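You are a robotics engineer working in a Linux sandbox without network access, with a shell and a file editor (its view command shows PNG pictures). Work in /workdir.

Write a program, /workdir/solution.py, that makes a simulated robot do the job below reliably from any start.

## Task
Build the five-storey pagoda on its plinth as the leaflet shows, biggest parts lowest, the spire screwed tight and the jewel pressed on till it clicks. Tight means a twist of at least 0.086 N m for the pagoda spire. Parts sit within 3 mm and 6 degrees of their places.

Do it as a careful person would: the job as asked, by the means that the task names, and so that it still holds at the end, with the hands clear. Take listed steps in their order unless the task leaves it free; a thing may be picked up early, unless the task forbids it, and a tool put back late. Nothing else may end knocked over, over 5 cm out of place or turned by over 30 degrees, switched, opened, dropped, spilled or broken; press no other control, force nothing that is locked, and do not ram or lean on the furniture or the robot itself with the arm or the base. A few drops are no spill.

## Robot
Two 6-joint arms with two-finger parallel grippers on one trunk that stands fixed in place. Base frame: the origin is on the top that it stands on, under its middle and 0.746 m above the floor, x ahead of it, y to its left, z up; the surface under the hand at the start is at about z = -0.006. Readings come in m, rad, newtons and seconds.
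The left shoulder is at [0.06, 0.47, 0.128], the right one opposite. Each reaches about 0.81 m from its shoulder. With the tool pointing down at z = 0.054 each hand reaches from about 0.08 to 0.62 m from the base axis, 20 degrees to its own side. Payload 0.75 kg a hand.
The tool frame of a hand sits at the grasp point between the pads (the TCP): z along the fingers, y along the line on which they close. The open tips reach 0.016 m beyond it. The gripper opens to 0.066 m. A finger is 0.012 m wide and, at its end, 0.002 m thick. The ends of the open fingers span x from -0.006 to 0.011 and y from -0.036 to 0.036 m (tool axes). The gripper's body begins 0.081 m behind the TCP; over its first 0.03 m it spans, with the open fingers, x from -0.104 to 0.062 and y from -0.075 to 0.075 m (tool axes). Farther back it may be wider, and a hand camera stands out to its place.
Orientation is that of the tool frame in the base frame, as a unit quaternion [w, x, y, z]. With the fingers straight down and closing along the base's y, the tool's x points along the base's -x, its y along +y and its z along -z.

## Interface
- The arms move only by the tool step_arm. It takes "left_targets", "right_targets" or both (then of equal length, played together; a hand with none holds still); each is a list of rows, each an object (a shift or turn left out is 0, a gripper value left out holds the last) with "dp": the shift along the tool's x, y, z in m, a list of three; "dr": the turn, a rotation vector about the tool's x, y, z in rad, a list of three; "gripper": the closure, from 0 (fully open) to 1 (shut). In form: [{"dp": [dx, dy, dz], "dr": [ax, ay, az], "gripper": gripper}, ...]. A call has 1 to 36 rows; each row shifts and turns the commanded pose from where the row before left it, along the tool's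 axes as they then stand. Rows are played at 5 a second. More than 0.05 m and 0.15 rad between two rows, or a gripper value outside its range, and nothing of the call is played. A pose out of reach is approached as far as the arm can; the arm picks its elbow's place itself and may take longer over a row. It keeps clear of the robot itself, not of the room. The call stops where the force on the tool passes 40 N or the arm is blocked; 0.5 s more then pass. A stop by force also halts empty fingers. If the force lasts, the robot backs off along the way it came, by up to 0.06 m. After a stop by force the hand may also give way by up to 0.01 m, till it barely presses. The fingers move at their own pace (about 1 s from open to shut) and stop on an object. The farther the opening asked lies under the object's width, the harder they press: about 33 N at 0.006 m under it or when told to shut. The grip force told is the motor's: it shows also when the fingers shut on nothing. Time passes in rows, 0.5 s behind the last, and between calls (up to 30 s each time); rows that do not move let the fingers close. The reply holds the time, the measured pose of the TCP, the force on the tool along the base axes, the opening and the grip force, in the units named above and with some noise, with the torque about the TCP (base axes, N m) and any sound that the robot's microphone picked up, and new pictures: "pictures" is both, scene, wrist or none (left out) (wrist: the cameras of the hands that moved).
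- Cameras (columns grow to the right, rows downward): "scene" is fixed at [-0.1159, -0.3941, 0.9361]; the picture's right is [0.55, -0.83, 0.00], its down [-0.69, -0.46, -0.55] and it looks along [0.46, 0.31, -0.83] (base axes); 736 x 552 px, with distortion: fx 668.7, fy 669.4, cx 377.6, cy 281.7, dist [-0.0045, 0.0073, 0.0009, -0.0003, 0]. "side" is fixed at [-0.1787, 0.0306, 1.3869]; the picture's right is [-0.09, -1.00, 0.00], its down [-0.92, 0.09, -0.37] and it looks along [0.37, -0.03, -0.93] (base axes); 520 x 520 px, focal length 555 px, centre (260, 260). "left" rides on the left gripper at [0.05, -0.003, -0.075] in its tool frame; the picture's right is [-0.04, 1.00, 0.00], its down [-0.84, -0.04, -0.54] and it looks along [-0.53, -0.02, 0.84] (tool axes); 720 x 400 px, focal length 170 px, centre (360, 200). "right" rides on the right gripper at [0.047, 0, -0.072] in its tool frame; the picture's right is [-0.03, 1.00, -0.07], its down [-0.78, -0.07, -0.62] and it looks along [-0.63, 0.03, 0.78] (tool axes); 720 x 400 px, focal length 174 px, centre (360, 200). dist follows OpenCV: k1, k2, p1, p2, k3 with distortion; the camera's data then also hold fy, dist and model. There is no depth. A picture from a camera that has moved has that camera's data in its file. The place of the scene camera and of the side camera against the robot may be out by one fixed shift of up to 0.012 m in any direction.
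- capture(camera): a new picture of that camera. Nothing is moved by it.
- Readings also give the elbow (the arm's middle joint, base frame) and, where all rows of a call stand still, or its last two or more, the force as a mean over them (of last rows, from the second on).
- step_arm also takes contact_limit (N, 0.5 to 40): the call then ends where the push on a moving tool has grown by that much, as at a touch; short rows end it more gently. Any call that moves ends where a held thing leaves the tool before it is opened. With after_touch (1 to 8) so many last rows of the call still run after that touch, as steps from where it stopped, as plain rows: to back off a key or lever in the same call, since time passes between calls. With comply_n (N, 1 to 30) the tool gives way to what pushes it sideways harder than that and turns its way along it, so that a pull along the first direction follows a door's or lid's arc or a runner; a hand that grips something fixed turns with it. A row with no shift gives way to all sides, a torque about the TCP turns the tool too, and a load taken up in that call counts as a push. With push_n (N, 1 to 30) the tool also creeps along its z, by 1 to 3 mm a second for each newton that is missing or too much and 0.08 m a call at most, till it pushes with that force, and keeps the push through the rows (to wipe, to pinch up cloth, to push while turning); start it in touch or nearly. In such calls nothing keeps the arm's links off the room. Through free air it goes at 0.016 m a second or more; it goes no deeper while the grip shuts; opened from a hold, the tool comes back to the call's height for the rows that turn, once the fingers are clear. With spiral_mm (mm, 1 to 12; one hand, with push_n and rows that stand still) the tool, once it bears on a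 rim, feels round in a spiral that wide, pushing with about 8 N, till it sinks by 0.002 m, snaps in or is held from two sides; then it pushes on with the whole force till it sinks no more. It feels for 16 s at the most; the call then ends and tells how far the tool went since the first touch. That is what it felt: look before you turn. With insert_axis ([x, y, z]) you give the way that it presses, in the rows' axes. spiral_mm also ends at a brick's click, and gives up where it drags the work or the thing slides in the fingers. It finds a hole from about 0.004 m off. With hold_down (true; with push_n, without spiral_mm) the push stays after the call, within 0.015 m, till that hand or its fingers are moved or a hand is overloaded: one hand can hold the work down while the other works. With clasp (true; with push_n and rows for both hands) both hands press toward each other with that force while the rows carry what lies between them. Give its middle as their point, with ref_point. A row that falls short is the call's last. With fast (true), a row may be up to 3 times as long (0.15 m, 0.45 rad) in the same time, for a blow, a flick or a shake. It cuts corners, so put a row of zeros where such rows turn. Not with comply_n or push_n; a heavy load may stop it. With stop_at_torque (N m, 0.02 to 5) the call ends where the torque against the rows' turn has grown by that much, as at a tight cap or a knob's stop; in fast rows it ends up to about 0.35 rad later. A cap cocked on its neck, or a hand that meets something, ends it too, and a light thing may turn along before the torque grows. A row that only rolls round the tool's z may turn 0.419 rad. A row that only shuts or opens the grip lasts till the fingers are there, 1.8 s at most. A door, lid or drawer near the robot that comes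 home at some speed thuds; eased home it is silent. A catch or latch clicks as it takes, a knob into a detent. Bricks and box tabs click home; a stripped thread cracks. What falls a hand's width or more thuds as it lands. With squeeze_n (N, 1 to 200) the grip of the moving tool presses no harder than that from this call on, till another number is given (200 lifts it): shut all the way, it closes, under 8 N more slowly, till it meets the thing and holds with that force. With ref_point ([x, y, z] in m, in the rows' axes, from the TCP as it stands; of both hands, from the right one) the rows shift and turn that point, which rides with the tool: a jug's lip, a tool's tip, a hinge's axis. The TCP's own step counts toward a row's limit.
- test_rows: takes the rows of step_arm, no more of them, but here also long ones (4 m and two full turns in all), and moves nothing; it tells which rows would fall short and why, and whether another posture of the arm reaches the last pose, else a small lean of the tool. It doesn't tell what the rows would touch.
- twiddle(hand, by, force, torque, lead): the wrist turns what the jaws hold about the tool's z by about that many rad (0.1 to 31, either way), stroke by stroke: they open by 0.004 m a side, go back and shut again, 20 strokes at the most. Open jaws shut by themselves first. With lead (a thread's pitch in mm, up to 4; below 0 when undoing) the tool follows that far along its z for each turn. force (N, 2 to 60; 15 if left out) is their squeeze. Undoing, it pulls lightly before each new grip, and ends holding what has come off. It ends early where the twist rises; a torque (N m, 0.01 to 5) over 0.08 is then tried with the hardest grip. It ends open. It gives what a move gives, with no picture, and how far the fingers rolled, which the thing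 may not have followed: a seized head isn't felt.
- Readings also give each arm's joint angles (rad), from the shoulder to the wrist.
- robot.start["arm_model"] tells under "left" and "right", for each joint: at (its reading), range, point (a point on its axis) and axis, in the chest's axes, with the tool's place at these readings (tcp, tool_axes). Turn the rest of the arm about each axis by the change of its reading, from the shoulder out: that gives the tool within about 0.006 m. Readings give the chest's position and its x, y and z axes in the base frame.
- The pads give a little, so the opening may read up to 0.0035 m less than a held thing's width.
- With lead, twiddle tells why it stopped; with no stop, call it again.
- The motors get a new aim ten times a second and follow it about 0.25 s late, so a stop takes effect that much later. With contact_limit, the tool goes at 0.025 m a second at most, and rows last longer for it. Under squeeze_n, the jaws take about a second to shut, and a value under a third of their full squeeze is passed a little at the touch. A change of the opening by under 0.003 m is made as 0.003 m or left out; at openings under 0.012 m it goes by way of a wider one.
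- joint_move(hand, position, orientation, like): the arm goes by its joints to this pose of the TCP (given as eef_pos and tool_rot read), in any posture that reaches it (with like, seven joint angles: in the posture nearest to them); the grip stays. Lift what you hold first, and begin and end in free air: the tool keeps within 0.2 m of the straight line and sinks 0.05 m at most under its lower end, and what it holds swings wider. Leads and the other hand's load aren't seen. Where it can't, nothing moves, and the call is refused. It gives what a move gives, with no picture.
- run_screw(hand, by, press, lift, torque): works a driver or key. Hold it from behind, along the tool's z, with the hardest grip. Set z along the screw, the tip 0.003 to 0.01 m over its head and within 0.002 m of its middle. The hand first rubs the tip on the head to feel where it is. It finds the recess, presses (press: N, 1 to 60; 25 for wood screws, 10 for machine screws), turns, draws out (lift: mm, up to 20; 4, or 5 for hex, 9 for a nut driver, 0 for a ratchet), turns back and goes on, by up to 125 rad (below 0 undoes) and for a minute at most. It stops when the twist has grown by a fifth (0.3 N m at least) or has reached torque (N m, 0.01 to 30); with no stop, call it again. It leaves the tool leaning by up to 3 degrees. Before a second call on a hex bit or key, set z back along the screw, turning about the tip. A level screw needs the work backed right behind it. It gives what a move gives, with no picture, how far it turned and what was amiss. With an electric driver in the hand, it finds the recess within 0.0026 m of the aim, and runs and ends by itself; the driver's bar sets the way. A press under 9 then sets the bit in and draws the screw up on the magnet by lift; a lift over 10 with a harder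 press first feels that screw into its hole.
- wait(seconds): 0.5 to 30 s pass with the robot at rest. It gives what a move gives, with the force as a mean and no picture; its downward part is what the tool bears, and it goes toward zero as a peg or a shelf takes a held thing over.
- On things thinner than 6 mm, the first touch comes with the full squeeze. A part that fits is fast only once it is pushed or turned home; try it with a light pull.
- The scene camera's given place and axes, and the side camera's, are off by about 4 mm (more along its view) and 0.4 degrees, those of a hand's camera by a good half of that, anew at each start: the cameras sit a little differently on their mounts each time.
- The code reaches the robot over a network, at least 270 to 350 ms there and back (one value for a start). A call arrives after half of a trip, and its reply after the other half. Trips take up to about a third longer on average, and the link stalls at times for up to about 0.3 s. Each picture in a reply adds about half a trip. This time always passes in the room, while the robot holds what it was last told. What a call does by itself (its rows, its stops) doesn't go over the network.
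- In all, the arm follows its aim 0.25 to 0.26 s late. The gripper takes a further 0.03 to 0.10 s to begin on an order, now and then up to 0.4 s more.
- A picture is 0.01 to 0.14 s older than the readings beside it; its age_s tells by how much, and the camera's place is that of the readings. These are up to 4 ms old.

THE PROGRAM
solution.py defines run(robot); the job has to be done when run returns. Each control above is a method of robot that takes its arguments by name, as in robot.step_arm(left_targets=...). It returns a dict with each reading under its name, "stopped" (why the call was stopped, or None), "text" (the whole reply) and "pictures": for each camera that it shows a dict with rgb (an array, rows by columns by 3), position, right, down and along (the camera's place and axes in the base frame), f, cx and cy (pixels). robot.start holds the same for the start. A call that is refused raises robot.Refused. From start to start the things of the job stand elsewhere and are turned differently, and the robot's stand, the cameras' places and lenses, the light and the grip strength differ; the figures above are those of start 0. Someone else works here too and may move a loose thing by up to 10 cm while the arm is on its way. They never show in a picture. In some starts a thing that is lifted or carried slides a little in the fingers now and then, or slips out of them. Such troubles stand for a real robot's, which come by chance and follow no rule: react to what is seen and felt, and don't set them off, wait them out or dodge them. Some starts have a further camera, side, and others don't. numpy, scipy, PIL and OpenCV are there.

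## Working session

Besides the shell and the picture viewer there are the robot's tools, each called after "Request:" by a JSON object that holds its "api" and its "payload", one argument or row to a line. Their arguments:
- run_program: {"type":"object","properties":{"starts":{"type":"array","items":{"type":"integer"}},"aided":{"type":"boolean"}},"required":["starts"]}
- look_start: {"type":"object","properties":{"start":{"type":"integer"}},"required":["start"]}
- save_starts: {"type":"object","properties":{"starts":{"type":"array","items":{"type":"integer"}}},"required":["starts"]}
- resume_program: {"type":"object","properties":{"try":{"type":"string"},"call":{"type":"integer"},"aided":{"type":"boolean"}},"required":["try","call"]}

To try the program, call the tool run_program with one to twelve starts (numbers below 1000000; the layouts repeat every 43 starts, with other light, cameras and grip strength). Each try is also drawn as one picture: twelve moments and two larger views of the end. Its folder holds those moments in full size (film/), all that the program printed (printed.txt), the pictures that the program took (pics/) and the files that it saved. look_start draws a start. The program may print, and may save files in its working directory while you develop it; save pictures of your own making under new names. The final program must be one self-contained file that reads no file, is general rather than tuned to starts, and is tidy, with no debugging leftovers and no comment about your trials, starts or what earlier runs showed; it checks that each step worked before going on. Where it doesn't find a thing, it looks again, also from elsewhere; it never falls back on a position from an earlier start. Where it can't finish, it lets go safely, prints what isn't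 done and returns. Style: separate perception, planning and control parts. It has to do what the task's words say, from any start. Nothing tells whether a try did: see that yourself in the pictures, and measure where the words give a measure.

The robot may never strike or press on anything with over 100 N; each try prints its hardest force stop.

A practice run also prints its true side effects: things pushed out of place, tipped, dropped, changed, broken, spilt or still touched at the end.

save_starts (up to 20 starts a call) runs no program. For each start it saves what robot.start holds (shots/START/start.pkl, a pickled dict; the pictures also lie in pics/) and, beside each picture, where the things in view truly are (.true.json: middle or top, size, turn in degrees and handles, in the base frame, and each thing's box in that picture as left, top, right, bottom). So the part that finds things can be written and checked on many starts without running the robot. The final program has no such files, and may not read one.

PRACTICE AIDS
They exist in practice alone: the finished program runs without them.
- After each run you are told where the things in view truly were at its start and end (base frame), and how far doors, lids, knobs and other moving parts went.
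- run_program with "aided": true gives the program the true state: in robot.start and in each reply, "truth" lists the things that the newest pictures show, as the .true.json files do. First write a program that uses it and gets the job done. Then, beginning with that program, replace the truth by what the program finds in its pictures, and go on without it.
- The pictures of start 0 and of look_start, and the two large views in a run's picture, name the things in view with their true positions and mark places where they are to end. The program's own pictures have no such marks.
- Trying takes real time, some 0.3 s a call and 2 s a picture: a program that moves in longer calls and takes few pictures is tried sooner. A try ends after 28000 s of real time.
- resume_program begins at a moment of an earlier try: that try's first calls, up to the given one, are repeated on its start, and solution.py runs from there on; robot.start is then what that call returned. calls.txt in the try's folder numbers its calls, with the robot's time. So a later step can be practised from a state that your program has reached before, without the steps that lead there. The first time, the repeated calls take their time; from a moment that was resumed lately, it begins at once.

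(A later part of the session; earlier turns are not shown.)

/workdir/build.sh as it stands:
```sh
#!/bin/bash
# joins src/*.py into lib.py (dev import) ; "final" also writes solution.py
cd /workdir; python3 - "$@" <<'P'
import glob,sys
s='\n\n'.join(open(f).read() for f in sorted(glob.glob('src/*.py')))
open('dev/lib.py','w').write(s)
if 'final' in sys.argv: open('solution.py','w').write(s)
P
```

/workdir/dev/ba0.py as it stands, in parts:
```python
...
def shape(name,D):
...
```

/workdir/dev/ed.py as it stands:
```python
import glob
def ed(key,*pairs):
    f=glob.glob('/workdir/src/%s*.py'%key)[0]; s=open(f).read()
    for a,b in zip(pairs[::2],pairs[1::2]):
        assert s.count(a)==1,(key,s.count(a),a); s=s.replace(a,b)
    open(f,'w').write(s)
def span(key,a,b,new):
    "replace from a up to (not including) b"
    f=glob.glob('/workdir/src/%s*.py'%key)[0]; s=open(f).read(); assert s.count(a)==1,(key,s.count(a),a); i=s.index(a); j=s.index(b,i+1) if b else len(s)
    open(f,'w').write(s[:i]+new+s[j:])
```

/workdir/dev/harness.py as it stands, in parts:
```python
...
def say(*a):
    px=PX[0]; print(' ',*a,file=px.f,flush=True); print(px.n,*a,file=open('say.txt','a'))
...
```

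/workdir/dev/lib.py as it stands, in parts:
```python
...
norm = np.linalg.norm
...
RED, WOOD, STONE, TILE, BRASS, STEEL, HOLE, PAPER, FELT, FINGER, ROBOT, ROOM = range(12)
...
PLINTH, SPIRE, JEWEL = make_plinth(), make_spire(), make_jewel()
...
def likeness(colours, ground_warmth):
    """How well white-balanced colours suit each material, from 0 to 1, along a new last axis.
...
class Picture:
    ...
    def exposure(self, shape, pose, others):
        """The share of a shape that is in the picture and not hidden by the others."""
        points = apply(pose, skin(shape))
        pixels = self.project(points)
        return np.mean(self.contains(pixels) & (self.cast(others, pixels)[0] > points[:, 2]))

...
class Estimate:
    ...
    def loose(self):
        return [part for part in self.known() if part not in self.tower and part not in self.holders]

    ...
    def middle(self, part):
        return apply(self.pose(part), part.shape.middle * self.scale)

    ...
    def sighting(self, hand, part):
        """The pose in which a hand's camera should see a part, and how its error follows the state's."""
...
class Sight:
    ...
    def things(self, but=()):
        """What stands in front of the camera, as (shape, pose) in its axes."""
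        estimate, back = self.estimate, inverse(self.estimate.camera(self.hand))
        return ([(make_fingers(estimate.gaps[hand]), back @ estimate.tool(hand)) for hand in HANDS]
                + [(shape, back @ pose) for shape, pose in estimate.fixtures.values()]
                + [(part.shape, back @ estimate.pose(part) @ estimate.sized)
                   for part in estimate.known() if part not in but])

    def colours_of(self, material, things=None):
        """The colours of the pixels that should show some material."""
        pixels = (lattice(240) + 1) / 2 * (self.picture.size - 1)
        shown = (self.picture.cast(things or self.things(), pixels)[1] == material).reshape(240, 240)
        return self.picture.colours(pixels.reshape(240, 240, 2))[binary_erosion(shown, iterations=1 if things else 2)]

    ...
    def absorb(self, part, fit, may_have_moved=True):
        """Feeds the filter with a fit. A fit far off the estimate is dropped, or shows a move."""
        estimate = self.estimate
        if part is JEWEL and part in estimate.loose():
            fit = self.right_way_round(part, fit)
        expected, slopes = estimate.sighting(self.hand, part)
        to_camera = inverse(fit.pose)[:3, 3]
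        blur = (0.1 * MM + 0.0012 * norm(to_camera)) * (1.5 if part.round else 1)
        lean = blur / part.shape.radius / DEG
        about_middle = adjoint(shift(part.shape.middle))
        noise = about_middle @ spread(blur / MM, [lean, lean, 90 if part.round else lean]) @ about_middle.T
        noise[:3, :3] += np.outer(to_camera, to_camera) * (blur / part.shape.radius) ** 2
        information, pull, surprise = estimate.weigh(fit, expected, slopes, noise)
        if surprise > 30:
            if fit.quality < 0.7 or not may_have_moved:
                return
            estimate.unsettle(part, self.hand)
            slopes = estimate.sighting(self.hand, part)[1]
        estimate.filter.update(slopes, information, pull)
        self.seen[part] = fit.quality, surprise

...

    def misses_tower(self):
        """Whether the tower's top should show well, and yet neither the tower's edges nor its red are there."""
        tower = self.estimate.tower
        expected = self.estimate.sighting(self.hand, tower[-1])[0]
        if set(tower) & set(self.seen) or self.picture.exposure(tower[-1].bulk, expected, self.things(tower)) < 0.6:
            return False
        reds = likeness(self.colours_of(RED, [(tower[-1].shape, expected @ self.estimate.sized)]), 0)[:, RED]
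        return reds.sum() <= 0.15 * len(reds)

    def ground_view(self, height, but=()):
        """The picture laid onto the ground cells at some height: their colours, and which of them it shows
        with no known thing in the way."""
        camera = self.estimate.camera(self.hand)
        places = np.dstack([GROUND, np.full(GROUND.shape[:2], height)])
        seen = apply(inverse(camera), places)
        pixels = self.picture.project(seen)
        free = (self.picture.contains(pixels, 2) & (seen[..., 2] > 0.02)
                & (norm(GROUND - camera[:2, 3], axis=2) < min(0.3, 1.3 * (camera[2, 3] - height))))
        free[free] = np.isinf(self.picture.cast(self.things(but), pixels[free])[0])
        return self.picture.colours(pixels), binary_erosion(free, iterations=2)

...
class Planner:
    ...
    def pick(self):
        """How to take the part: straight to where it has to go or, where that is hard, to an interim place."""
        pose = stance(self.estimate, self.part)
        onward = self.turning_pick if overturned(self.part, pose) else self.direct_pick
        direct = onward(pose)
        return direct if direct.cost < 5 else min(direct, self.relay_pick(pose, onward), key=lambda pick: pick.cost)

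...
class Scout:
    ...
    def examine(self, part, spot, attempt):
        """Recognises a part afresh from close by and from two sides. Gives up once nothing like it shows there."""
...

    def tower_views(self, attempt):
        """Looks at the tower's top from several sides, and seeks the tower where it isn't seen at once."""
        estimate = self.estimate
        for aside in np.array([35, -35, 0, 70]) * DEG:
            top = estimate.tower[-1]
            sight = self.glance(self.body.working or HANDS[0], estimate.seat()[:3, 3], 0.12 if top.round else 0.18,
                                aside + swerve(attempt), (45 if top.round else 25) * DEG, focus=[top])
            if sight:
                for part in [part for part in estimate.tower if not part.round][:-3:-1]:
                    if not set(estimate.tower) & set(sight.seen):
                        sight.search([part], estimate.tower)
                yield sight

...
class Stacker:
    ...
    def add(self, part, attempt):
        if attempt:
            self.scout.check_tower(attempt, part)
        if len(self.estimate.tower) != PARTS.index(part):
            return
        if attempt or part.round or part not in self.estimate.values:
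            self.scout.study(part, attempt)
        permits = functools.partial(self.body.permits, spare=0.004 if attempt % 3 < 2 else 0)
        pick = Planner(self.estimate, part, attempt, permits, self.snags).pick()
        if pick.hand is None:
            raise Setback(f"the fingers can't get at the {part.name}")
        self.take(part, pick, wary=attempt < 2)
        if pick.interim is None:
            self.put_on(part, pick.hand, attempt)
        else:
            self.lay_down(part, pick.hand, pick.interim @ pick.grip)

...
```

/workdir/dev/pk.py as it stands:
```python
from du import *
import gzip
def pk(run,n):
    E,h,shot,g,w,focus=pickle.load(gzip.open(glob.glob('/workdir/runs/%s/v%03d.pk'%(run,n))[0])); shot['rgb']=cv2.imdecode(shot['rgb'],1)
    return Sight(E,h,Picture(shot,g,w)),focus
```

View /workdir/view/s.png

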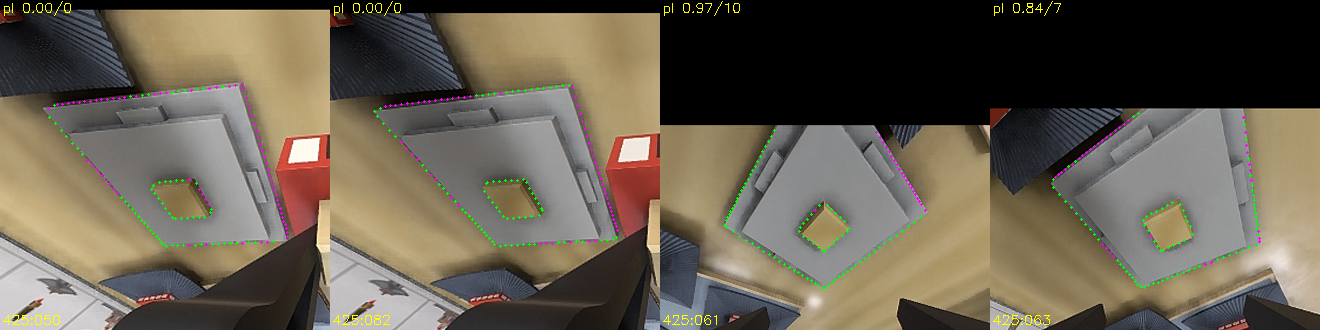

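```bash
cd /workdir/dev; python3 - <<'EOF'
from ed import *
span('35','    def misses_tower','    def ground_view','''    def misses_tower(self):
        """Whether the tower's top should show well, and yet neither the tower's edges nor its colour are there."""
        tower = self.estimate.tower
        expected = self.estimate.sighting(self.hand, tower[-1])[0]
        if set(tower) & set(self.seen) or self.picture.exposure(tower[-1].bulk, expected, self.things(tower)) < 0.6:
            return False
        material, least = (STONE, 0.6) if tower[-1] is PLINTH else (RED, 0.15)
        suits = likeness(self.colours_of(material, [(tower[-1].shape, expected @ self.estimate.sized)]), 0)[:, material]
        return suits.sum() <= least * len(suits)

''')
ed('35','(1.5 if part.round else 1)','(1.5 if part.round or part is PLINTH else 1)')
ed('60','''    def tower_views(self, attempt):
''','''    def check_neighbours(self, part, attempt):
        """Makes sure of the loose parts that seem to be in the way to one."""
        places = {other: self.estimate.middle(other) for other in self.estimate.loose()}
        for other, place in places.items():
            if other is not part and norm(place - places[part]) < part.shape.radius + other.shape.radius + 0.02:
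                self.examine(other, place, attempt)

    def tower_views(self, attempt):
''','''        if pick.hand is None:
''','''        if pick.hand is None:
            self.scout.check_neighbours(part, attempt)
''')
EOF
cd ..; ./build.sh; awk 'length>120' src/*.py; cd dev; python3 - <<'EOF'
from pk import *
out=[]
for d in sorted(glob.glob('/workdir/runs/046_*')+glob.glob('/workdir/runs/057_*')):
    ns=[int(l.split()[0]) for l in open(d+'/say.txt') if ' look ' in l and '| st0[' in l and ' pl[' in l]
    S,f=pk(d.split('/')[-1],ns[0]); E=S.estimate; ex=E.sighting(S.hand,PLINTH)[0]
    out.append('%.2f/%.2f'%(S.picture.exposure(PLINTH.bulk,ex,S.things(E.tower)),likeness(S.colours_of(STONE,[(PLINTH.shape,ex@E.sized)]),0)[:,STONE].mean()))
print(*out)
EOF
cat wrapper.py
```

```text
0.94/0.92 0.98/0.95 0.86/0.89 0.74/0.79 1.00/0.99 1.00/0.99 0.96/0.98 0.94/0.95 0.91/0.94 0.99/0.93 0.93/0.73 0.81/0.81 0.97/0.95 1.00/0.98 0.79/0.80 0.99/0.97 0.73/0.75 0.99/0.98 0.85/0.89 0.98/0.93 0.85/0.87 1.00/0.94 1.00/0.98 0.81/0.89
import sys; sys.path.insert(0,'/workdir/dev')
from harness import *
def run(robot): go(robot)
```

```bash
cd /workdir; sed -i 's/(STONE, 0.6) if tower/(STONE, 0.5) if tower/' src/35_sight.py; ./build.sh; cp dev/wrapper.py solution.py
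```

```text
(no output)
```

Request:
{"api": "run_program", "payload": {
  "starts": [417,428,425,434,435,436,437,438,439,440,441,442],
  "aided": true
}}

```text
start 417: the program ran to its end; ended at 1610 s after 659 calls; force stops 0; side effects: none; picture: runs/059_start417/film.png
truly, at the start (base frame, m): pagoda plinth middle [0.378, 0.052, 0.009], turned 12.0 degrees; biggest pagoda storey middle [0.27, -0.206, 0.031], turned -67.0 degrees; biggest pagoda roof middle [0.338, 0.421, 0.011], turned -60.0 degrees; big pagoda storey middle [0.395, -0.281, 0.027], turned -79.0 degrees; big pagoda roof middle [0.361, 0.271, 0.011], turned 100.0 degrees; medium pagoda storey middle [0.228, -0.129, 0.027], turned -126.0 degrees; medium pagoda roof middle [0.244, 0.19, 0.011], turned -72.0 degrees; small pagoda storey middle [0.33, -0.081, 0.027], turned 91.0 degrees; small pagoda roof middle [0.205, 0.347, 0.011], turned 103.0 degrees; smallest pagoda storey middle [0.355, -0.193, 0.028], turned -75.0 degrees; smallest pagoda roof middle [0.422, -0.099, 0.011], turned -96.0 degrees; pagoda spire middle [0.545, -0.271, 0.003], turned 94.0 degrees; spire jewel middle [0.252, -0.314, 0.011], turned 2.0 degrees; storey board middle [0.346, -0.184, 0.002], turned -84.0 degrees; pagoda leaflet middle [0.603, 0.1, 0.126], turned -81.0 degrees; roof board middle [0.303, 0.285, -0.003], turned -82.0 degrees
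truly, at the end (base frame, m): pagoda plinth middle [0.378, 0.052, 0.009], turned 12.0 degrees; biggest pagoda storey middle [0.378, 0.052, 0.045], turned -80.0 degrees; biggest pagoda roof middle [0.378, 0.051, 0.055], turned -170.0 degrees; big pagoda storey middle [0.378, 0.052, 0.09], turned -81.0 degrees; big pagoda roof middle [0.378, 0.052, 0.096], turned 8.0 degrees; medium pagoda storey middle [0.378, 0.052, 0.131], turned -170.0 degrees; medium pagoda roof middle [0.378, 0.052, 0.138], turned -80.0 degrees; small pagoda storey middle [0.378, 0.052, 0.173], turned -170.0 degrees; small pagoda roof middle [0.378, 0.052, 0.179], turned -172.0 degrees; smallest pagoda storey middle [0.378, 0.052, 0.216], turned -81.0 degrees; smallest pagoda roof middle [0.378, 0.052, 0.221], turned 9.0 degrees; pagoda spire middle [0.378, 0.052, 0.267], turned 64.0 degrees; spire jewel middle [0.378, 0.052, 0.305], turned -47.0 degrees; roof board middle [0.303, 0.285, -0.003], turned -82.0 degrees; storey board middle [0.343, -0.186, 0.002], turned -85.0 degrees
588 Trying to put the jewel on: the jewel is not where it was.
659 The pagoda is built.
659 calls 44 min cpu 85 s 251 MB

start 428: the program ran to its end; ended at 1439 s after 605 calls; force stops 0; side effects: none; picture: runs/059_start428/film.png
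truly, at the start (base frame, m): pagoda plinth middle [0.35, -0.022, 0.006], turned -124.0 degrees; biggest pagoda storey middle [0.258, -0.283, 0.027], turned 149.0 degrees; biggest pagoda roof middle [0.325, 0.354, 0.009], turned 47.0 degrees; big pagoda storey middle [0.527, -0.345, 0.023], turned -1.0 degrees; big pagoda roof middle [0.391, 0.155, 0.009], turned -102.0 degrees; medium pagoda storey middle [0.458, -0.347, 0.023], turned 76.0 degrees; medium pagoda roof middle [0.251, 0.127, 0.009], turned 173.0 degrees; small pagoda storey middle [0.333, -0.184, 0.023], turned -121.0 degrees; small pagoda roof middle [0.195, 0.279, 0.009], turned 64.0 degrees; smallest pagoda storey middle [0.331, -0.278, 0.024], turned 63.0 degrees; smallest pagoda roof middle [0.431, -0.201, 0.008], turned -3.0 degrees; pagoda spire middle [0.544, -0.291, 0.003], turned -68.0 degrees; spire jewel middle [0.234, -0.397, -0.002], turned 83.0 degrees; roof board middle [0.303, 0.225, -0.005], turned -83.0 degrees; storey board middle [0.385, -0.273, -0.001], turned -75.0 degrees
truly, at the end (base frame, m): pagoda plinth middle [0.35, -0.022, 0.006], turned -124.0 degrees; biggest pagoda storey middle [0.35, -0.022, 0.04], turned 145.0 degrees; biggest pagoda roof middle [0.35, -0.022, 0.049], turned 55.0 degrees; big pagoda storey middle [0.35, -0.022, 0.083], turned 55.0 degrees; big pagoda roof middle [0.35, -0.022, 0.089], turned -124.0 degrees; medium pagoda storey middle [0.35, -0.022, 0.122], turned 146.0 degrees; medium pagoda roof middle [0.35, -0.022, 0.128], turned -125.0 degrees; small pagoda storey middle [0.35, -0.022, 0.161], turned -124.0 degrees; small pagoda roof middle [0.35, -0.023, 0.167], turned -34.0 degrees; smallest pagoda storey middle [0.35, -0.023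, 0.202], turned 56.0 degrees; smallest pagoda roof middle [0.35, -0.023, 0.206], turned 55.0 degrees; pagoda spire middle [0.35, -0.023, 0.25], turned 69.0 degrees; spire jewel middle [0.35, -0.023, 0.287], turned -95.0 degrees; storey board middle [0.385, -0.273, -0.001], turned -75.0 degrees; roof board middle [0.303, 0.225, -0.005], turned -83.0 degrees
383 Trying to put the spire on: the fingers can't get at the spire.
605 The pagoda is built.
605 calls 41 min cpu 81 s 267 MB

start 425: the program ran to its end; ended at 1453 s after 580 calls; force stops 0; side effects: none; picture: runs/059_start425/film.png
truly, at the start (base frame, m): pagoda plinth middle [0.312, 0.071, 0.005], turned -100.0 degrees; biggest pagoda storey middle [0.276, -0.243, 0.026], turned 96.0 degrees; biggest pagoda roof middle [0.321, 0.259, 0.009], turned 91.0 degrees; big pagoda storey middle [0.408, -0.27, 0.022], turned -163.0 degrees; big pagoda roof middle [0.45, 0.205, 0.009], turned 91.0 degrees; medium pagoda storey middle [0.211, -0.141, 0.019], turned 147.0 degrees; medium pagoda roof middle [0.446, 0.398, 0.009], turned -51.0 degrees; small pagoda storey middle [0.312, -0.163, 0.022], turned -170.0 degrees; small pagoda roof middle [0.332, -0.046, 0.008], turned 79.0 degrees; smallest pagoda storey middle [0.359, -0.218, 0.023], turned 70.0 degrees; smallest pagoda roof middle [0.317, 0.393, 0.009], turned -141.0 degrees; pagoda spire middle [0.489, -0.107, 0.006], turned -74.0 degrees; spire jewel middle [0.182, -0.285, -0.003], turned -95.0 degrees; storey board middle [0.355, -0.163, -0.002], turned -93.0 degrees; roof board middle [0.387, 0.327, -0.005], turned -88.0 degrees; pagoda leaflet middle [0.64, 0.06, 0.124], turned -91.0 degrees
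truly, at the end (base frame, m): pagoda plinth middle [0.312, 0.071, 0.005], turned -100.0 degrees; biggest pagoda storey middle [0.312, 0.071, 0.039], turned 80.0 degrees; biggest pagoda roof middle [0.312, 0.071, 0.048], turned -10.0 degrees; big pagoda storey middle [0.312, 0.071, 0.081], turned -100.0 degrees; big pagoda roof middle [0.312, 0.07, 0.087], turned 170.0 degrees; medium pagoda storey middle [0.312, 0.07, 0.12], turned 80.0 degrees; medium pagoda roof middle [0.312, 0.07, 0.126], turned -101.0 degrees; small pagoda storey middle [0.312, 0.071, 0.158], turned 169.0 degrees; small pagoda roof middle [0.312, 0.071, 0.164], turned 79.0 degrees; smallest pagoda storey middle [0.312, 0.071, 0.198], turned 170.0 degrees; smallest pagoda roof middle [0.312, 0.071, 0.203], turned -100.0 degrees; pagoda spire middle [0.312, 0.071, 0.246], turned -17.0 degrees; spire jewel middle [0.312, 0.071, 0.282], turned -72.0 degrees; roof board middle [0.387, 0.327, -0.005], turned -88.0 degrees; storey board middle [0.355, -0.163, -0.002], turned -93.0 degrees
39  to put the biggest storey on: the biggest storey is not where it was.
580 The pagoda is built.
580 calls 42 min cpu 73 s 241 MB

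start 434: the program ran to its end; ended at 1993 s after 791 calls; force stops 0; side effects: none; picture: runs/059_start434/film.png
truly, at the start (base frame, m): pagoda plinth middle [0.315, -0.093, 0.012], turned -99.0 degrees; biggest pagoda storey middle [0.184, -0.357, 0.031], turned -12.0 degrees; biggest pagoda roof middle [0.37, 0.269, 0.014], turned 152.0 degrees; big pagoda storey middle [0.451, -0.362, 0.029], turned 85.0 degrees; big pagoda roof middle [0.418, 0.092, 0.014], turned 94.0 degrees; medium pagoda storey middle [0.375, -0.337, 0.029], turned -66.0 degrees; medium pagoda roof middle [0.287, 0.09, 0.014], turned 90.0 degrees; small pagoda storey middle [0.297, -0.214, 0.029], turned -30.0 degrees; small pagoda roof middle [0.149, 0.237, 0.006], turned -163.0 degrees; smallest pagoda storey middle [0.205, -0.266, 0.03], turned -165.0 degrees; smallest pagoda roof middle [0.397, -0.239, 0.014], turned -93.0 degrees; pagoda spire middle [0.36, -0.454, 0.013], turned -11.0 degrees; spire jewel middle [0.201, -0.449, 0.011], turned 151.0 degrees; storey board middle [0.328, -0.326, 0.005], turned -94.0 degrees; roof board middle [0.35, 0.17, 0.001], turned -88.0 degrees
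truly, at the end (base frame, m): pagoda plinth middle [0.315, -0.093, 0.012], turned -99.0 degrees; biggest pagoda storey middle [0.315, -0.093, 0.046], turned 169.0 degrees; biggest pagoda roof middle [0.315, -0.093, 0.056], turned 169.0 degrees; big pagoda storey middle [0.315, -0.093, 0.09], turned -100.0 degrees; big pagoda roof middle [0.315, -0.093, 0.096], turned -9.0 degrees; medium pagoda storey middle [0.315, -0.093, 0.13], turned -9.0 degrees; medium pagoda roof middle [0.315, -0.093, 0.136], turned 79.0 degrees; small pagoda storey middle [0.315, -0.093, 0.17], turned -100.0 degrees; small pagoda roof middle [0.315, -0.092, 0.176], turned -100.0 degrees; smallest pagoda storey middle [0.315, -0.092, 0.212], turned 170.0 degrees; smallest pagoda roof middle [0.315, -0.092, 0.216], turned -10.0 degrees; pagoda spire middle [0.315, -0.092, 0.261], turned -73.0 degrees; spire jewel middle [0.315, -0.092, 0.298], turned -52.0 degrees; storey board middle [0.328, -0.326, 0.005], turned -94.0 degrees; roof board middle [0.35, 0.17, 0.001], turned -88.0 degrees
50  the biggest storey on: the biggest storey slipped out of the fingers.
159 g to put the big storey on: the big storey slipped out of the fingers.
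204 Trying to put the big roof on: the big roof is not where it was.
339 the small storey on: the small storey wasn't seen to sit on the tower.
394 he smallest storey on: the smallest storey slipped out of the fingers.
791 The pagoda is built.
791 calls 53 min cpu 111 s 267 MB

start 435: the program ran to its end; ended at 1342 s after 556 calls; force stops 0; side effects: none; picture: runs/059_start435/film.png
truly, at the start (base frame, m): pagoda plinth middle [0.281, -0.029, 0.013], turned -118.0 degrees; biggest pagoda storey middle [0.166, -0.261, 0.034], turned 46.0 degrees; biggest pagoda roof middle [0.481, 0.274, 0.016], turned -156.0 degrees; big pagoda storey middle [0.395, -0.319, 0.03], turned -153.0 degrees; big pagoda roof middle [0.278, 0.167, 0.016], turned -14.0 degrees; medium pagoda storey middle [0.149, -0.177, 0.023], turned 81.0 degrees; medium pagoda roof middle [0.401, 0.111, 0.016], turned -106.0 degrees; small pagoda storey middle [0.22, -0.342, 0.03], turned 89.0 degrees; small pagoda roof middle [0.245, 0.322, 0.014], turned -88.0 degrees; smallest pagoda storey middle [0.299, -0.309, 0.032], turned -94.0 degrees; smallest pagoda roof middle [0.251, -0.197, 0.016], turned -101.0 degrees; pagoda spire middle [0.426, -0.411, 0.007], turned 169.0 degrees; spire jewel middle [0.107, -0.36, 0.005], turned -126.0 degrees; roof board middle [0.368, 0.217, 0.002], turned -109.0 degrees; storey board middle [0.284, -0.274, 0.006], turned -107.0 degrees
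truly, at the end (base frame, m): pagoda plinth middle [0.281, -0.029, 0.013], turned -118.0 degrees; biggest pagoda storey middle [0.281, -0.029, 0.048], turned 61.0 degrees; biggest pagoda roof middle [0.28, -0.029, 0.058], turned -119.0 degrees; big pagoda storey middle [0.281, -0.029, 0.092], turned -28.0 degrees; big pagoda roof middle [0.281, -0.029, 0.098], turned -27.0 degrees; medium pagoda storey middle [0.281, -0.029, 0.132], turned 63.0 degrees; medium pagoda roof middle [0.281, -0.029, 0.139], turned -119.0 degrees; small pagoda storey middle [0.281, -0.029, 0.173], turned 152.0 degrees; small pagoda roof middle [0.28, -0.029, 0.179], turned 61.0 degrees; smallest pagoda storey middle [0.28, -0.029, 0.215], turned -28.0 degrees; smallest pagoda roof middle [0.28, -0.029, 0.219], turned -28.0 degrees; pagoda spire middle [0.28, -0.029, 0.264], turned -8.0 degrees; spire jewel middle [0.28, -0.029, 0.302], turned -178.0 degrees; storey board middle [0.284, -0.274, 0.006], turned -107.0 degrees; roof board middle [0.368, 0.217, 0.002], turned -109.0 degrees
488 Trying to put the jewel on: the jewel is not where it was.
556 The pagoda is built.
556 calls 37 min cpu 71 s 251 MB

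start 436: the program ran to its end; ended at 1597 s after 661 calls; force stops 0; side effects: none; picture: runs/059_start436/film.png
truly, at the start (base frame, m): pagoda plinth middle [0.345, -0.055, 0.009], turned -87.0 degrees; biggest pagoda storey middle [0.251, -0.309, 0.029], turned -11.0 degrees; biggest pagoda roof middle [0.327, 0.297, 0.011], turned -52.0 degrees; big pagoda storey middle [0.478, -0.328, 0.026], turned 5.0 degrees; big pagoda roof middle [0.246, 0.118, 0.011], turned 95.0 degrees; medium pagoda storey middle [0.298, -0.214, 0.026], turned 85.0 degrees; medium pagoda roof middle [0.386, 0.098, 0.011], turned 101.0 degrees; small pagoda storey middle [0.356, -0.273, 0.026], turned -83.0 degrees; small pagoda roof middle [0.161, 0.244, 0.009], turned 14.0 degrees; smallest pagoda storey middle [0.328, -0.329, 0.027], turned 99.0 degrees; smallest pagoda roof middle [0.434, -0.243, 0.011], turned -5.0 degrees; pagoda spire middle [0.334, -0.426, 0.01], turned 127.0 degrees; spire jewel middle [0.271, -0.433, 0.011], turned 89.0 degrees; roof board middle [0.312, 0.194, -0.002], turned -92.0 degrees; storey board middle [0.368, -0.314, 0.002], turned -88.0 degrees; pagoda leaflet middle [0.614, -0.046, 0.127], turned -86.0 degrees
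truly, at the end (base frame, m): pagoda plinth middle [0.345, -0.055, 0.009], turned -87.0 degrees; biggest pagoda storey middle [0.345, -0.055, 0.043], turned 2.0 degrees; biggest pagoda roof middle [0.345, -0.055, 0.053], turned -90.0 degrees; big pagoda storey middle [0.345, -0.055, 0.086], turned 0.0 degrees; big pagoda roof middle [0.345, -0.055, 0.092], turned 89.0 degrees; medium pagoda storey middle [0.345, -0.055, 0.125], turned -88.0 degrees; medium pagoda roof middle [0.345, -0.055, 0.132], turned 94.0 degrees; small pagoda storey middle [0.345, -0.055, 0.165], turned 2.0 degrees; small pagoda roof middle [0.346, -0.054, 0.171], turned 92.0 degrees; smallest pagoda storey middle [0.345, -0.054, 0.206], turned -177.0 degrees; smallest pagoda roof middle [0.346, -0.054, 0.211], turned 92.0 degrees; pagoda spire middle [0.345, -0.054, 0.255], turned 83.0 degrees; spire jewel middle [0.345, -0.054, 0.292], turned -119.0 degrees; storey board middle [0.368, -0.314, 0.002], turned -88.0 degrees; roof board middle [0.312, 0.194, -0.002], turned -92.0 degrees
178 ut the medium storey on: the medium storey slipped out of the fingers.
232 to put the medium roof on: the medium roof slipped out of the fingers.
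384 ut the smallest roof on: the smallest roof slipped out of the fingers.
661 The pagoda is built.
661 calls 48 min cpu 83 s 251 MB

start 437: the program ran to its end; ended at 1398 s after 598 calls; force stops 0; side effects: none; picture: runs/059_start437/film.png
truly, at the start (base frame, m): pagoda plinth middle [0.232, 0.068, 0.014], turned -5.0 degrees; biggest pagoda storey middle [0.208, -0.198, 0.035], turned -24.0 degrees; biggest pagoda roof middle [0.286, 0.22, 0.016], turned 72.0 degrees; big pagoda storey middle [0.208, -0.043, 0.031], turned -136.0 degrees; big pagoda roof middle [0.445, 0.314, 0.016], turned -80.0 degrees; medium pagoda storey middle [0.359, -0.322, 0.031], turned -161.0 degrees; medium pagoda roof middle [0.415, 0.167, 0.016], turned 80.0 degrees; small pagoda storey middle [0.287, -0.154, 0.031], turned -30.0 degrees; small pagoda roof middle [0.295, 0.371, 0.016], turned -125.0 degrees; smallest pagoda storey middle [0.164, -0.268, 0.032], turned 154.0 degrees; smallest pagoda roof middle [0.372, -0.136, 0.016], turned 177.0 degrees; pagoda spire middle [0.37, -0.248, 0.015], turned -64.0 degrees; spire jewel middle [0.182, -0.302, 0.013], turned 88.0 degrees; storey board middle [0.289, -0.196, 0.007], turned -104.0 degrees; pagoda leaflet middle [0.593, 0.011, 0.132], turned -100.0 degrees; roof board middle [0.38, 0.272, 0.003], turned -108.0 degrees
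truly, at the end (base frame, m): pagoda plinth middle [0.232, 0.068, 0.014], turned -5.0 degrees; biggest pagoda storey middle [0.232, 0.068, 0.048], turned -6.0 degrees; biggest pagoda roof middle [0.232, 0.068, 0.058], turned 175.0 degrees; big pagoda storey middle [0.232, 0.068, 0.091], turned 175.0 degrees; big pagoda roof middle [0.232, 0.068, 0.097], turned 175.0 degrees; medium pagoda storey middle [0.232, 0.068, 0.131], turned -95.0 degrees; medium pagoda roof middle [0.231, 0.069, 0.137], turned -6.0 degrees; small pagoda storey middle [0.231, 0.069, 0.17], turned -6.0 degrees; small pagoda roof middle [0.231, 0.068, 0.177], turned 174.0 degrees; smallest pagoda storey middle [0.232, 0.069, 0.212], turned 84.0 degrees; smallest pagoda roof middle [0.232, 0.069, 0.216], turned 174.0 degrees; pagoda spire middle [0.232, 0.069, 0.261], turned 102.0 degrees; spire jewel middle [0.232, 0.069, 0.298], turned -95.0 degrees; roof board middle [0.38, 0.272, 0.003], turned -108.0 degrees; storey board middle [0.289, -0.196, 0.007], turned -104.0 degrees
46  the biggest storey on: the biggest storey slipped out of the fingers.
95  put the biggest roof on: the biggest roof slipped out of the fingers.
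315 the small storey on: the small storey wasn't seen to sit on the tower.
598 The pagoda is built.
598 calls 35 min cpu 73 s 250 MB

start 438: the program ran to its end; ended at 2906 s after 803 calls; force stops 0; side effects: none; picture: runs/059_start438/film.png
truly, at the start (base frame, m): pagoda plinth middle [0.232, 0.07, 0.011], turned -48.0 degrees; biggest pagoda storey middle [0.17, -0.197, 0.028], turned -4.0 degrees; biggest pagoda roof middle [0.282, 0.241, 0.013], turned 94.0 degrees; big pagoda storey middle [0.424, -0.19, 0.028], turned 63.0 degrees; big pagoda roof middle [0.416, 0.383, 0.013], turned -1.0 degrees; medium pagoda storey middle [0.199, -0.106, 0.028], turned 177.0 degrees; medium pagoda roof middle [0.421, 0.199, 0.013], turned -3.0 degrees; small pagoda storey middle [0.304, -0.098, 0.028], turned -136.0 degrees; small pagoda roof middle [0.238, 0.4, 0.013], turned -131.0 degrees; smallest pagoda storey middle [0.308, -0.237, 0.029], turned -107.0 degrees; smallest pagoda roof middle [0.404, -0.099, 0.013], turned 99.0 degrees; pagoda spire middle [0.299, -0.307, 0.012], turned 1.0 degrees; spire jewel middle [0.2, -0.325, 0.002], turned -71.0 degrees; storey board middle [0.32, -0.177, 0.004], turned -90.0 degrees; roof board middle [0.362, 0.306, 0.0], turned -96.0 degrees; pagoda leaflet middle [0.603, 0.031, 0.129], turned -97.0 degrees
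truly, at the end (base frame, m): pagoda plinth middle [0.232, 0.07, 0.011], turned -48.0 degrees; biggest pagoda storey middle [0.232, 0.07, 0.044], turned 42.0 degrees; biggest pagoda roof middle [0.232, 0.07, 0.054], turned 133.0 degrees; big pagoda storey middle [0.232, 0.07, 0.088], turned 43.0 degrees; big pagoda roof middle [0.303, 0.024, 0.041], turned -47.0 degrees; medium pagoda storey middle [0.199, -0.106, 0.028], turned 177.0 degrees; medium pagoda roof middle [0.421, 0.199, 0.013], turned -3.0 degrees; small pagoda storey middle [0.304, -0.098, 0.028], turned -136.0 degrees; small pagoda roof middle [0.238, 0.4, 0.013], turned -131.0 degrees; smallest pagoda storey middle [0.308, -0.237, 0.029], turned -107.0 degrees; smallest pagoda roof middle [0.404, -0.099, 0.013], turned 99.0 degrees; pagoda spire middle [0.299, -0.307, 0.012], turned 1.0 degrees; spire jewel middle [0.2, -0.325, 0.002], turned -71.0 degrees; roof board middle [0.362, 0.306, 0.0], turned -96.0 degrees; storey board middle [0.32, -0.177, 0.004], turned -90.0 degrees
38  to put the biggest storey on: the biggest storey is not where it was.
175 rying to put the big roof on: the big roof slipped out of the fingers.
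257 Trying to put the big roof on: the big roof was not found.
338 Trying to put the big roof on: the big roof was not found.
415 Trying to put the big roof on: the big roof was not found.
492 Trying to put the big roof on: the big roof was not found.
567 Trying to put the big roof on: the big roof was not found.
642 Trying to put the big roof on: the big roof was not found.
724 Trying to put the big roof on: the big roof was not found.
800 Trying to put the big roof on: the big roof was not found.
803  put the jewel on; press the jewel till it clicks; inspect the pagoda.
803 calls 46 min cpu 185 s 277 MB

start 439: the program ran to its end; ended at 1460 s after 614 calls; force stops 0; side effects: none; picture: runs/059_start439/film.png
truly, at the start (base frame, m): pagoda plinth middle [0.339, -0.007, 0.009], turned -85.0 degrees; biggest pagoda storey middle [0.299, -0.265, 0.03], turned 154.0 degrees; biggest pagoda roof middle [0.366, 0.326, 0.012], turned -87.0 degrees; big pagoda storey middle [0.512, -0.292, 0.026], turned 107.0 degrees; big pagoda roof middle [0.253, 0.136, 0.012], turned -168.0 degrees; medium pagoda storey middle [0.258, -0.161, 0.026], turned -10.0 degrees; medium pagoda roof middle [0.146, 0.276, 0.01], turned -16.0 degrees; small pagoda storey middle [0.371, -0.159, 0.026], turned 145.0 degrees; small pagoda roof middle [0.384, 0.18, 0.012], turned 112.0 degrees; smallest pagoda storey middle [0.414, -0.306, 0.028], turned 14.0 degrees; smallest pagoda roof middle [0.459, -0.153, 0.012], turned 27.0 degrees; pagoda spire middle [0.362, -0.37, 0.01], turned 70.0 degrees; spire jewel middle [0.274, -0.403, 0.001], turned -111.0 degrees; roof board middle [0.306, 0.235, -0.002], turned -78.0 degrees; storey board middle [0.401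, -0.233, 0.002], turned -76.0 degrees; pagoda leaflet middle [0.618, 0.052, 0.127], turned -78.0 degrees
truly, at the end (base frame, m): pagoda plinth middle [0.339, -0.007, 0.009], turned -85.0 degrees; biggest pagoda storey middle [0.339, -0.007, 0.043], turned -176.0 degrees; biggest pagoda roof middle [0.34, -0.007, 0.053], turned 94.0 degrees; big pagoda storey middle [0.34, -0.007, 0.087], turned 94.0 degrees; big pagoda roof middle [0.34, -0.007, 0.093], turned -177.0 degrees; medium pagoda storey middle [0.34, -0.006, 0.126], turned 5.0 degrees; medium pagoda roof middle [0.34, -0.006, 0.132], turned 93.0 degrees; small pagoda storey middle [0.339, -0.007, 0.166], turned -175.0 degrees; small pagoda roof middle [0.339, -0.007, 0.172], turned 3.0 degrees; smallest pagoda storey middle [0.339, -0.006, 0.207], turned 94.0 degrees; smallest pagoda roof middle [0.34, -0.006, 0.212], turned 4.0 degrees; pagoda spire middle [0.339, -0.006, 0.256], turned -102.0 degrees; spire jewel middle [0.339, -0.006, 0.293], turned -135.0 degrees; roof board middle [0.306, 0.235, -0.002], turned -78.0 degrees; storey board middle [0.401, -0.233, 0.002], turned -76.0 degrees
101 Trying to put the big storey on: the big storey is not where it was.
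586 Trying to put the jewel on: the jewel wasn't seen to sit on the tower.
614 The pagoda is built.
614 calls 44 min cpu 68 s 242 MB

start 440: the program ran to its end; ended at 1495 s after 613 calls; force stops 0; side effects: none; picture: runs/059_start440/film.png
truly, at the start (base frame, m): pagoda plinth middle [0.22, 0.025, 0.011], turned 104.0 degrees; biggest pagoda storey middle [0.246, -0.22, 0.033], turned -69.0 degrees; biggest pagoda roof middle [0.363, 0.383, 0.013], turned 115.0 degrees; big pagoda storey middle [0.391, -0.336, 0.029], turned -173.0 degrees; big pagoda roof middle [0.263, 0.198, 0.013], turned -8.0 degrees; medium pagoda storey middle [0.259, -0.107, 0.029], turned -141.0 degrees; medium pagoda roof middle [0.2, 0.342, 0.013], turned -7.0 degrees; small pagoda storey middle [0.327, -0.095, 0.029], turned 138.0 degrees; small pagoda roof middle [0.434, -0.119, 0.013], turned 24.0 degrees; smallest pagoda storey middle [0.312, -0.289, 0.03], turned -109.0 degrees; smallest pagoda roof middle [0.401, 0.202, 0.013], turned -75.0 degrees; pagoda spire middle [0.456, -0.31, 0.012], turned 52.0 degrees; spire jewel middle [0.209, -0.365, 0.002], turned -84.0 degrees; pagoda leaflet middle [0.596, 0.077, 0.128], turned -83.0 degrees; storey board middle [0.352, -0.203, 0.003], turned -86.0 degrees; roof board middle [0.314, 0.286, -0.001], turned -86.0 degrees
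truly, at the end (base frame, m): pagoda plinth middle [0.22, 0.025, 0.011], turned 104.0 degrees; biggest pagoda storey middle [0.22, 0.025, 0.047], turned 13.0 degrees; biggest pagoda roof middle [0.22, 0.025, 0.057], turned 13.0 degrees; big pagoda storey middle [0.22, 0.025, 0.092], turned -77.0 degrees; big pagoda roof middle [0.221, 0.024, 0.099], turned -76.0 degrees; medium pagoda storey middle [0.22, 0.024, 0.134], turned 104.0 degrees; medium pagoda roof middle [0.22, 0.024, 0.141], turned -76.0 degrees; small pagoda storey middle [0.22, 0.024, 0.176], turned 105.0 degrees; small pagoda roof middle [0.221, 0.024, 0.182], turned 105.0 degrees; smallest pagoda storey middle [0.221, 0.025, 0.219], turned -76.0 degrees; smallest pagoda roof middle [0.22, 0.024, 0.224], turned -76.0 degrees; pagoda spire middle [0.221, 0.025, 0.271], turned 68.0 degrees; spire jewel middle [0.221, 0.025, 0.31], turned -59.0 degrees; roof board middle [0.314, 0.286, -0.001], turned -86.0 degrees; storey board middle [0.352, -0.203, 0.003], turned -86.0 degrees
180 ng to put the medium storey on: the medium storey is not where it was.
195 ng to put the medium storey on: the medium storey is not where it was.
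613 The pagoda is built.
613 calls 42 min cpu 80 s 250 MB

start 441: the program ran to its end; ended at 1814 s after 797 calls; force stops 0; side effects: none; picture: runs/059_start441/film.png
truly, at the start (base frame, m): pagoda plinth middle [0.329, -0.017, 0.009], turned -74.0 degrees; biggest pagoda storey middle [0.299, -0.344, 0.031], turned -116.0 degrees; biggest pagoda roof middle [0.396, 0.36, 0.011], turned 56.0 degrees; big pagoda storey middle [0.498, -0.23, 0.027], turned 51.0 degrees; big pagoda roof middle [0.394, 0.152, 0.011], turned -93.0 degrees; medium pagoda storey middle [0.253, -0.19, 0.027], turned 57.0 degrees; medium pagoda roof middle [0.258, 0.152, 0.011], turned 7.0 degrees; small pagoda storey middle [0.356, -0.215, 0.027], turned 129.0 degrees; small pagoda roof middle [0.142, 0.278, 0.008], turned 5.0 degrees; smallest pagoda storey middle [0.431, -0.312, 0.028], turned 151.0 degrees; smallest pagoda roof middle [0.409, -0.135, 0.012], turned 101.0 degrees; pagoda spire middle [0.382, -0.407, 0.007], turned 24.0 degrees; spire jewel middle [0.308, -0.417, 0.001], turned 162.0 degrees; roof board middle [0.317, 0.226, -0.002], turned -84.0 degrees; storey board middle [0.373, -0.241, 0.002], turned -76.0 degrees; pagoda leaflet middle [0.624, 0.035, 0.127], turned -80.0 degrees
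truly, at the end (base frame, m): pagoda plinth middle [0.329, -0.017, 0.009], turned -74.0 degrees; biggest pagoda storey middle [0.328, -0.017, 0.045], turned -166.0 degrees; biggest pagoda roof middle [0.328, -0.017, 0.055], turned 104.0 degrees; big pagoda storey middle [0.328, -0.017, 0.09], turned 15.0 degrees; big pagoda roof middle [0.328, -0.017, 0.096], turned -76.0 degrees; medium pagoda storey middle [0.328, -0.017, 0.131], turned 106.0 degrees; medium pagoda roof middle [0.328, -0.017, 0.137], turned 16.0 degrees; small pagoda storey middle [0.328, -0.017, 0.172], turned 107.0 degrees; small pagoda roof middle [0.328, -0.016, 0.179], turned 107.0 degrees; smallest pagoda storey middle [0.328, -0.017, 0.215], turned 106.0 degrees; smallest pagoda roof middle [0.328, -0.016, 0.22], turned 15.0 degrees; pagoda spire middle [0.328, -0.017, 0.266], turned 108.0 degrees; spire jewel middle [0.328, -0.017, 0.304], turned -32.0 degrees; roof board middle [0.317, 0.226, -0.002], turned -84.0 degrees; storey board middle [0.374, -0.237, 0.002], turned -76.0 degrees
717 Trying to put the jewel on: the jewel didn't go on.
797 The pagoda is built.
797 calls 55 min cpu 89 s 254 MB

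start 442: the program ran to its end; ended at 1506 s after 620 calls; force stops 0; side effects: none; picture: runs/059_start442/film.png
truly, at the start (base frame, m): pagoda plinth middle [0.315, -0.015, 0.006], turned 16.0 degrees; biggest pagoda storey middle [0.275, -0.329, 0.028], turned 79.0 degrees; biggest pagoda roof middle [0.408, 0.367, 0.009], turned 56.0 degrees; big pagoda storey middle [0.468, -0.356, 0.024], turned 69.0 degrees; big pagoda roof middle [0.301, 0.146, 0.009], turned 96.0 degrees; medium pagoda storey middle [0.269, -0.207, 0.024], turned 150.0 degrees; medium pagoda roof middle [0.437, 0.117, 0.009], turned 2.0 degrees; small pagoda storey middle [0.345, -0.203, 0.024], turned 36.0 degrees; small pagoda roof middle [0.202, 0.315, 0.007], turned -45.0 degrees; smallest pagoda storey middle [0.409, -0.232, 0.025], turned 51.0 degrees; smallest pagoda roof middle [0.46, -0.122, 0.009], turned -44.0 degrees; pagoda spire middle [0.516, -0.321, 0.007], turned -160.0 degrees; spire jewel middle [0.352, -0.373, 0.008], turned -119.0 degrees; storey board middle [0.395, -0.259, -0.001], turned -79.0 degrees; roof board middle [0.352, 0.246, -0.005], turned -85.0 degrees; pagoda leaflet middle [0.661, -0.106, 0.124], turned -84.0 degrees
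truly, at the end (base frame, m): pagoda plinth middle [0.315, -0.015, 0.006], turned 16.0 degrees; biggest pagoda storey middle [0.315, -0.015, 0.041], turned 105.0 degrees; biggest pagoda roof middle [0.315, -0.015, 0.051], turned 15.0 degrees; big pagoda storey middle [0.315, -0.015, 0.086], turned -164.0 degrees; big pagoda roof middle [0.315, -0.015, 0.093], turned 107.0 degrees; medium pagoda storey middle [0.315, -0.015, 0.127], turned -163.0 degrees; medium pagoda roof middle [0.315, -0.015, 0.133], turned 15.0 degrees; small pagoda storey middle [0.315, -0.015, 0.168], turned 107.0 degrees; small pagoda roof middle [0.314, -0.015, 0.174], turned -164.0 degrees; smallest pagoda storey middle [0.315, -0.014, 0.211], turned 107.0 degrees; smallest pagoda roof middle [0.314, -0.014, 0.215], turned -74.0 degrees; pagoda spire middle [0.315, -0.014, 0.261], turned 10.0 degrees; spire jewel middle [0.315, -0.014, 0.299], turned -162.0 degrees; storey board middle [0.395, -0.259, -0.001], turned -79.0 degrees; roof board middle [0.352, 0.246, -0.005], turned -85.0 degrees
197 e medium storey on: the medium storey wasn't seen to sit on the tower.
273 g to put the small roof on: the small roof slipped out of the fingers.
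364 ut the smallest roof on: the smallest roof slipped out of the fingers.
620 The pagoda is built.
620 calls 42 min cpu 77 s 251 MB
```

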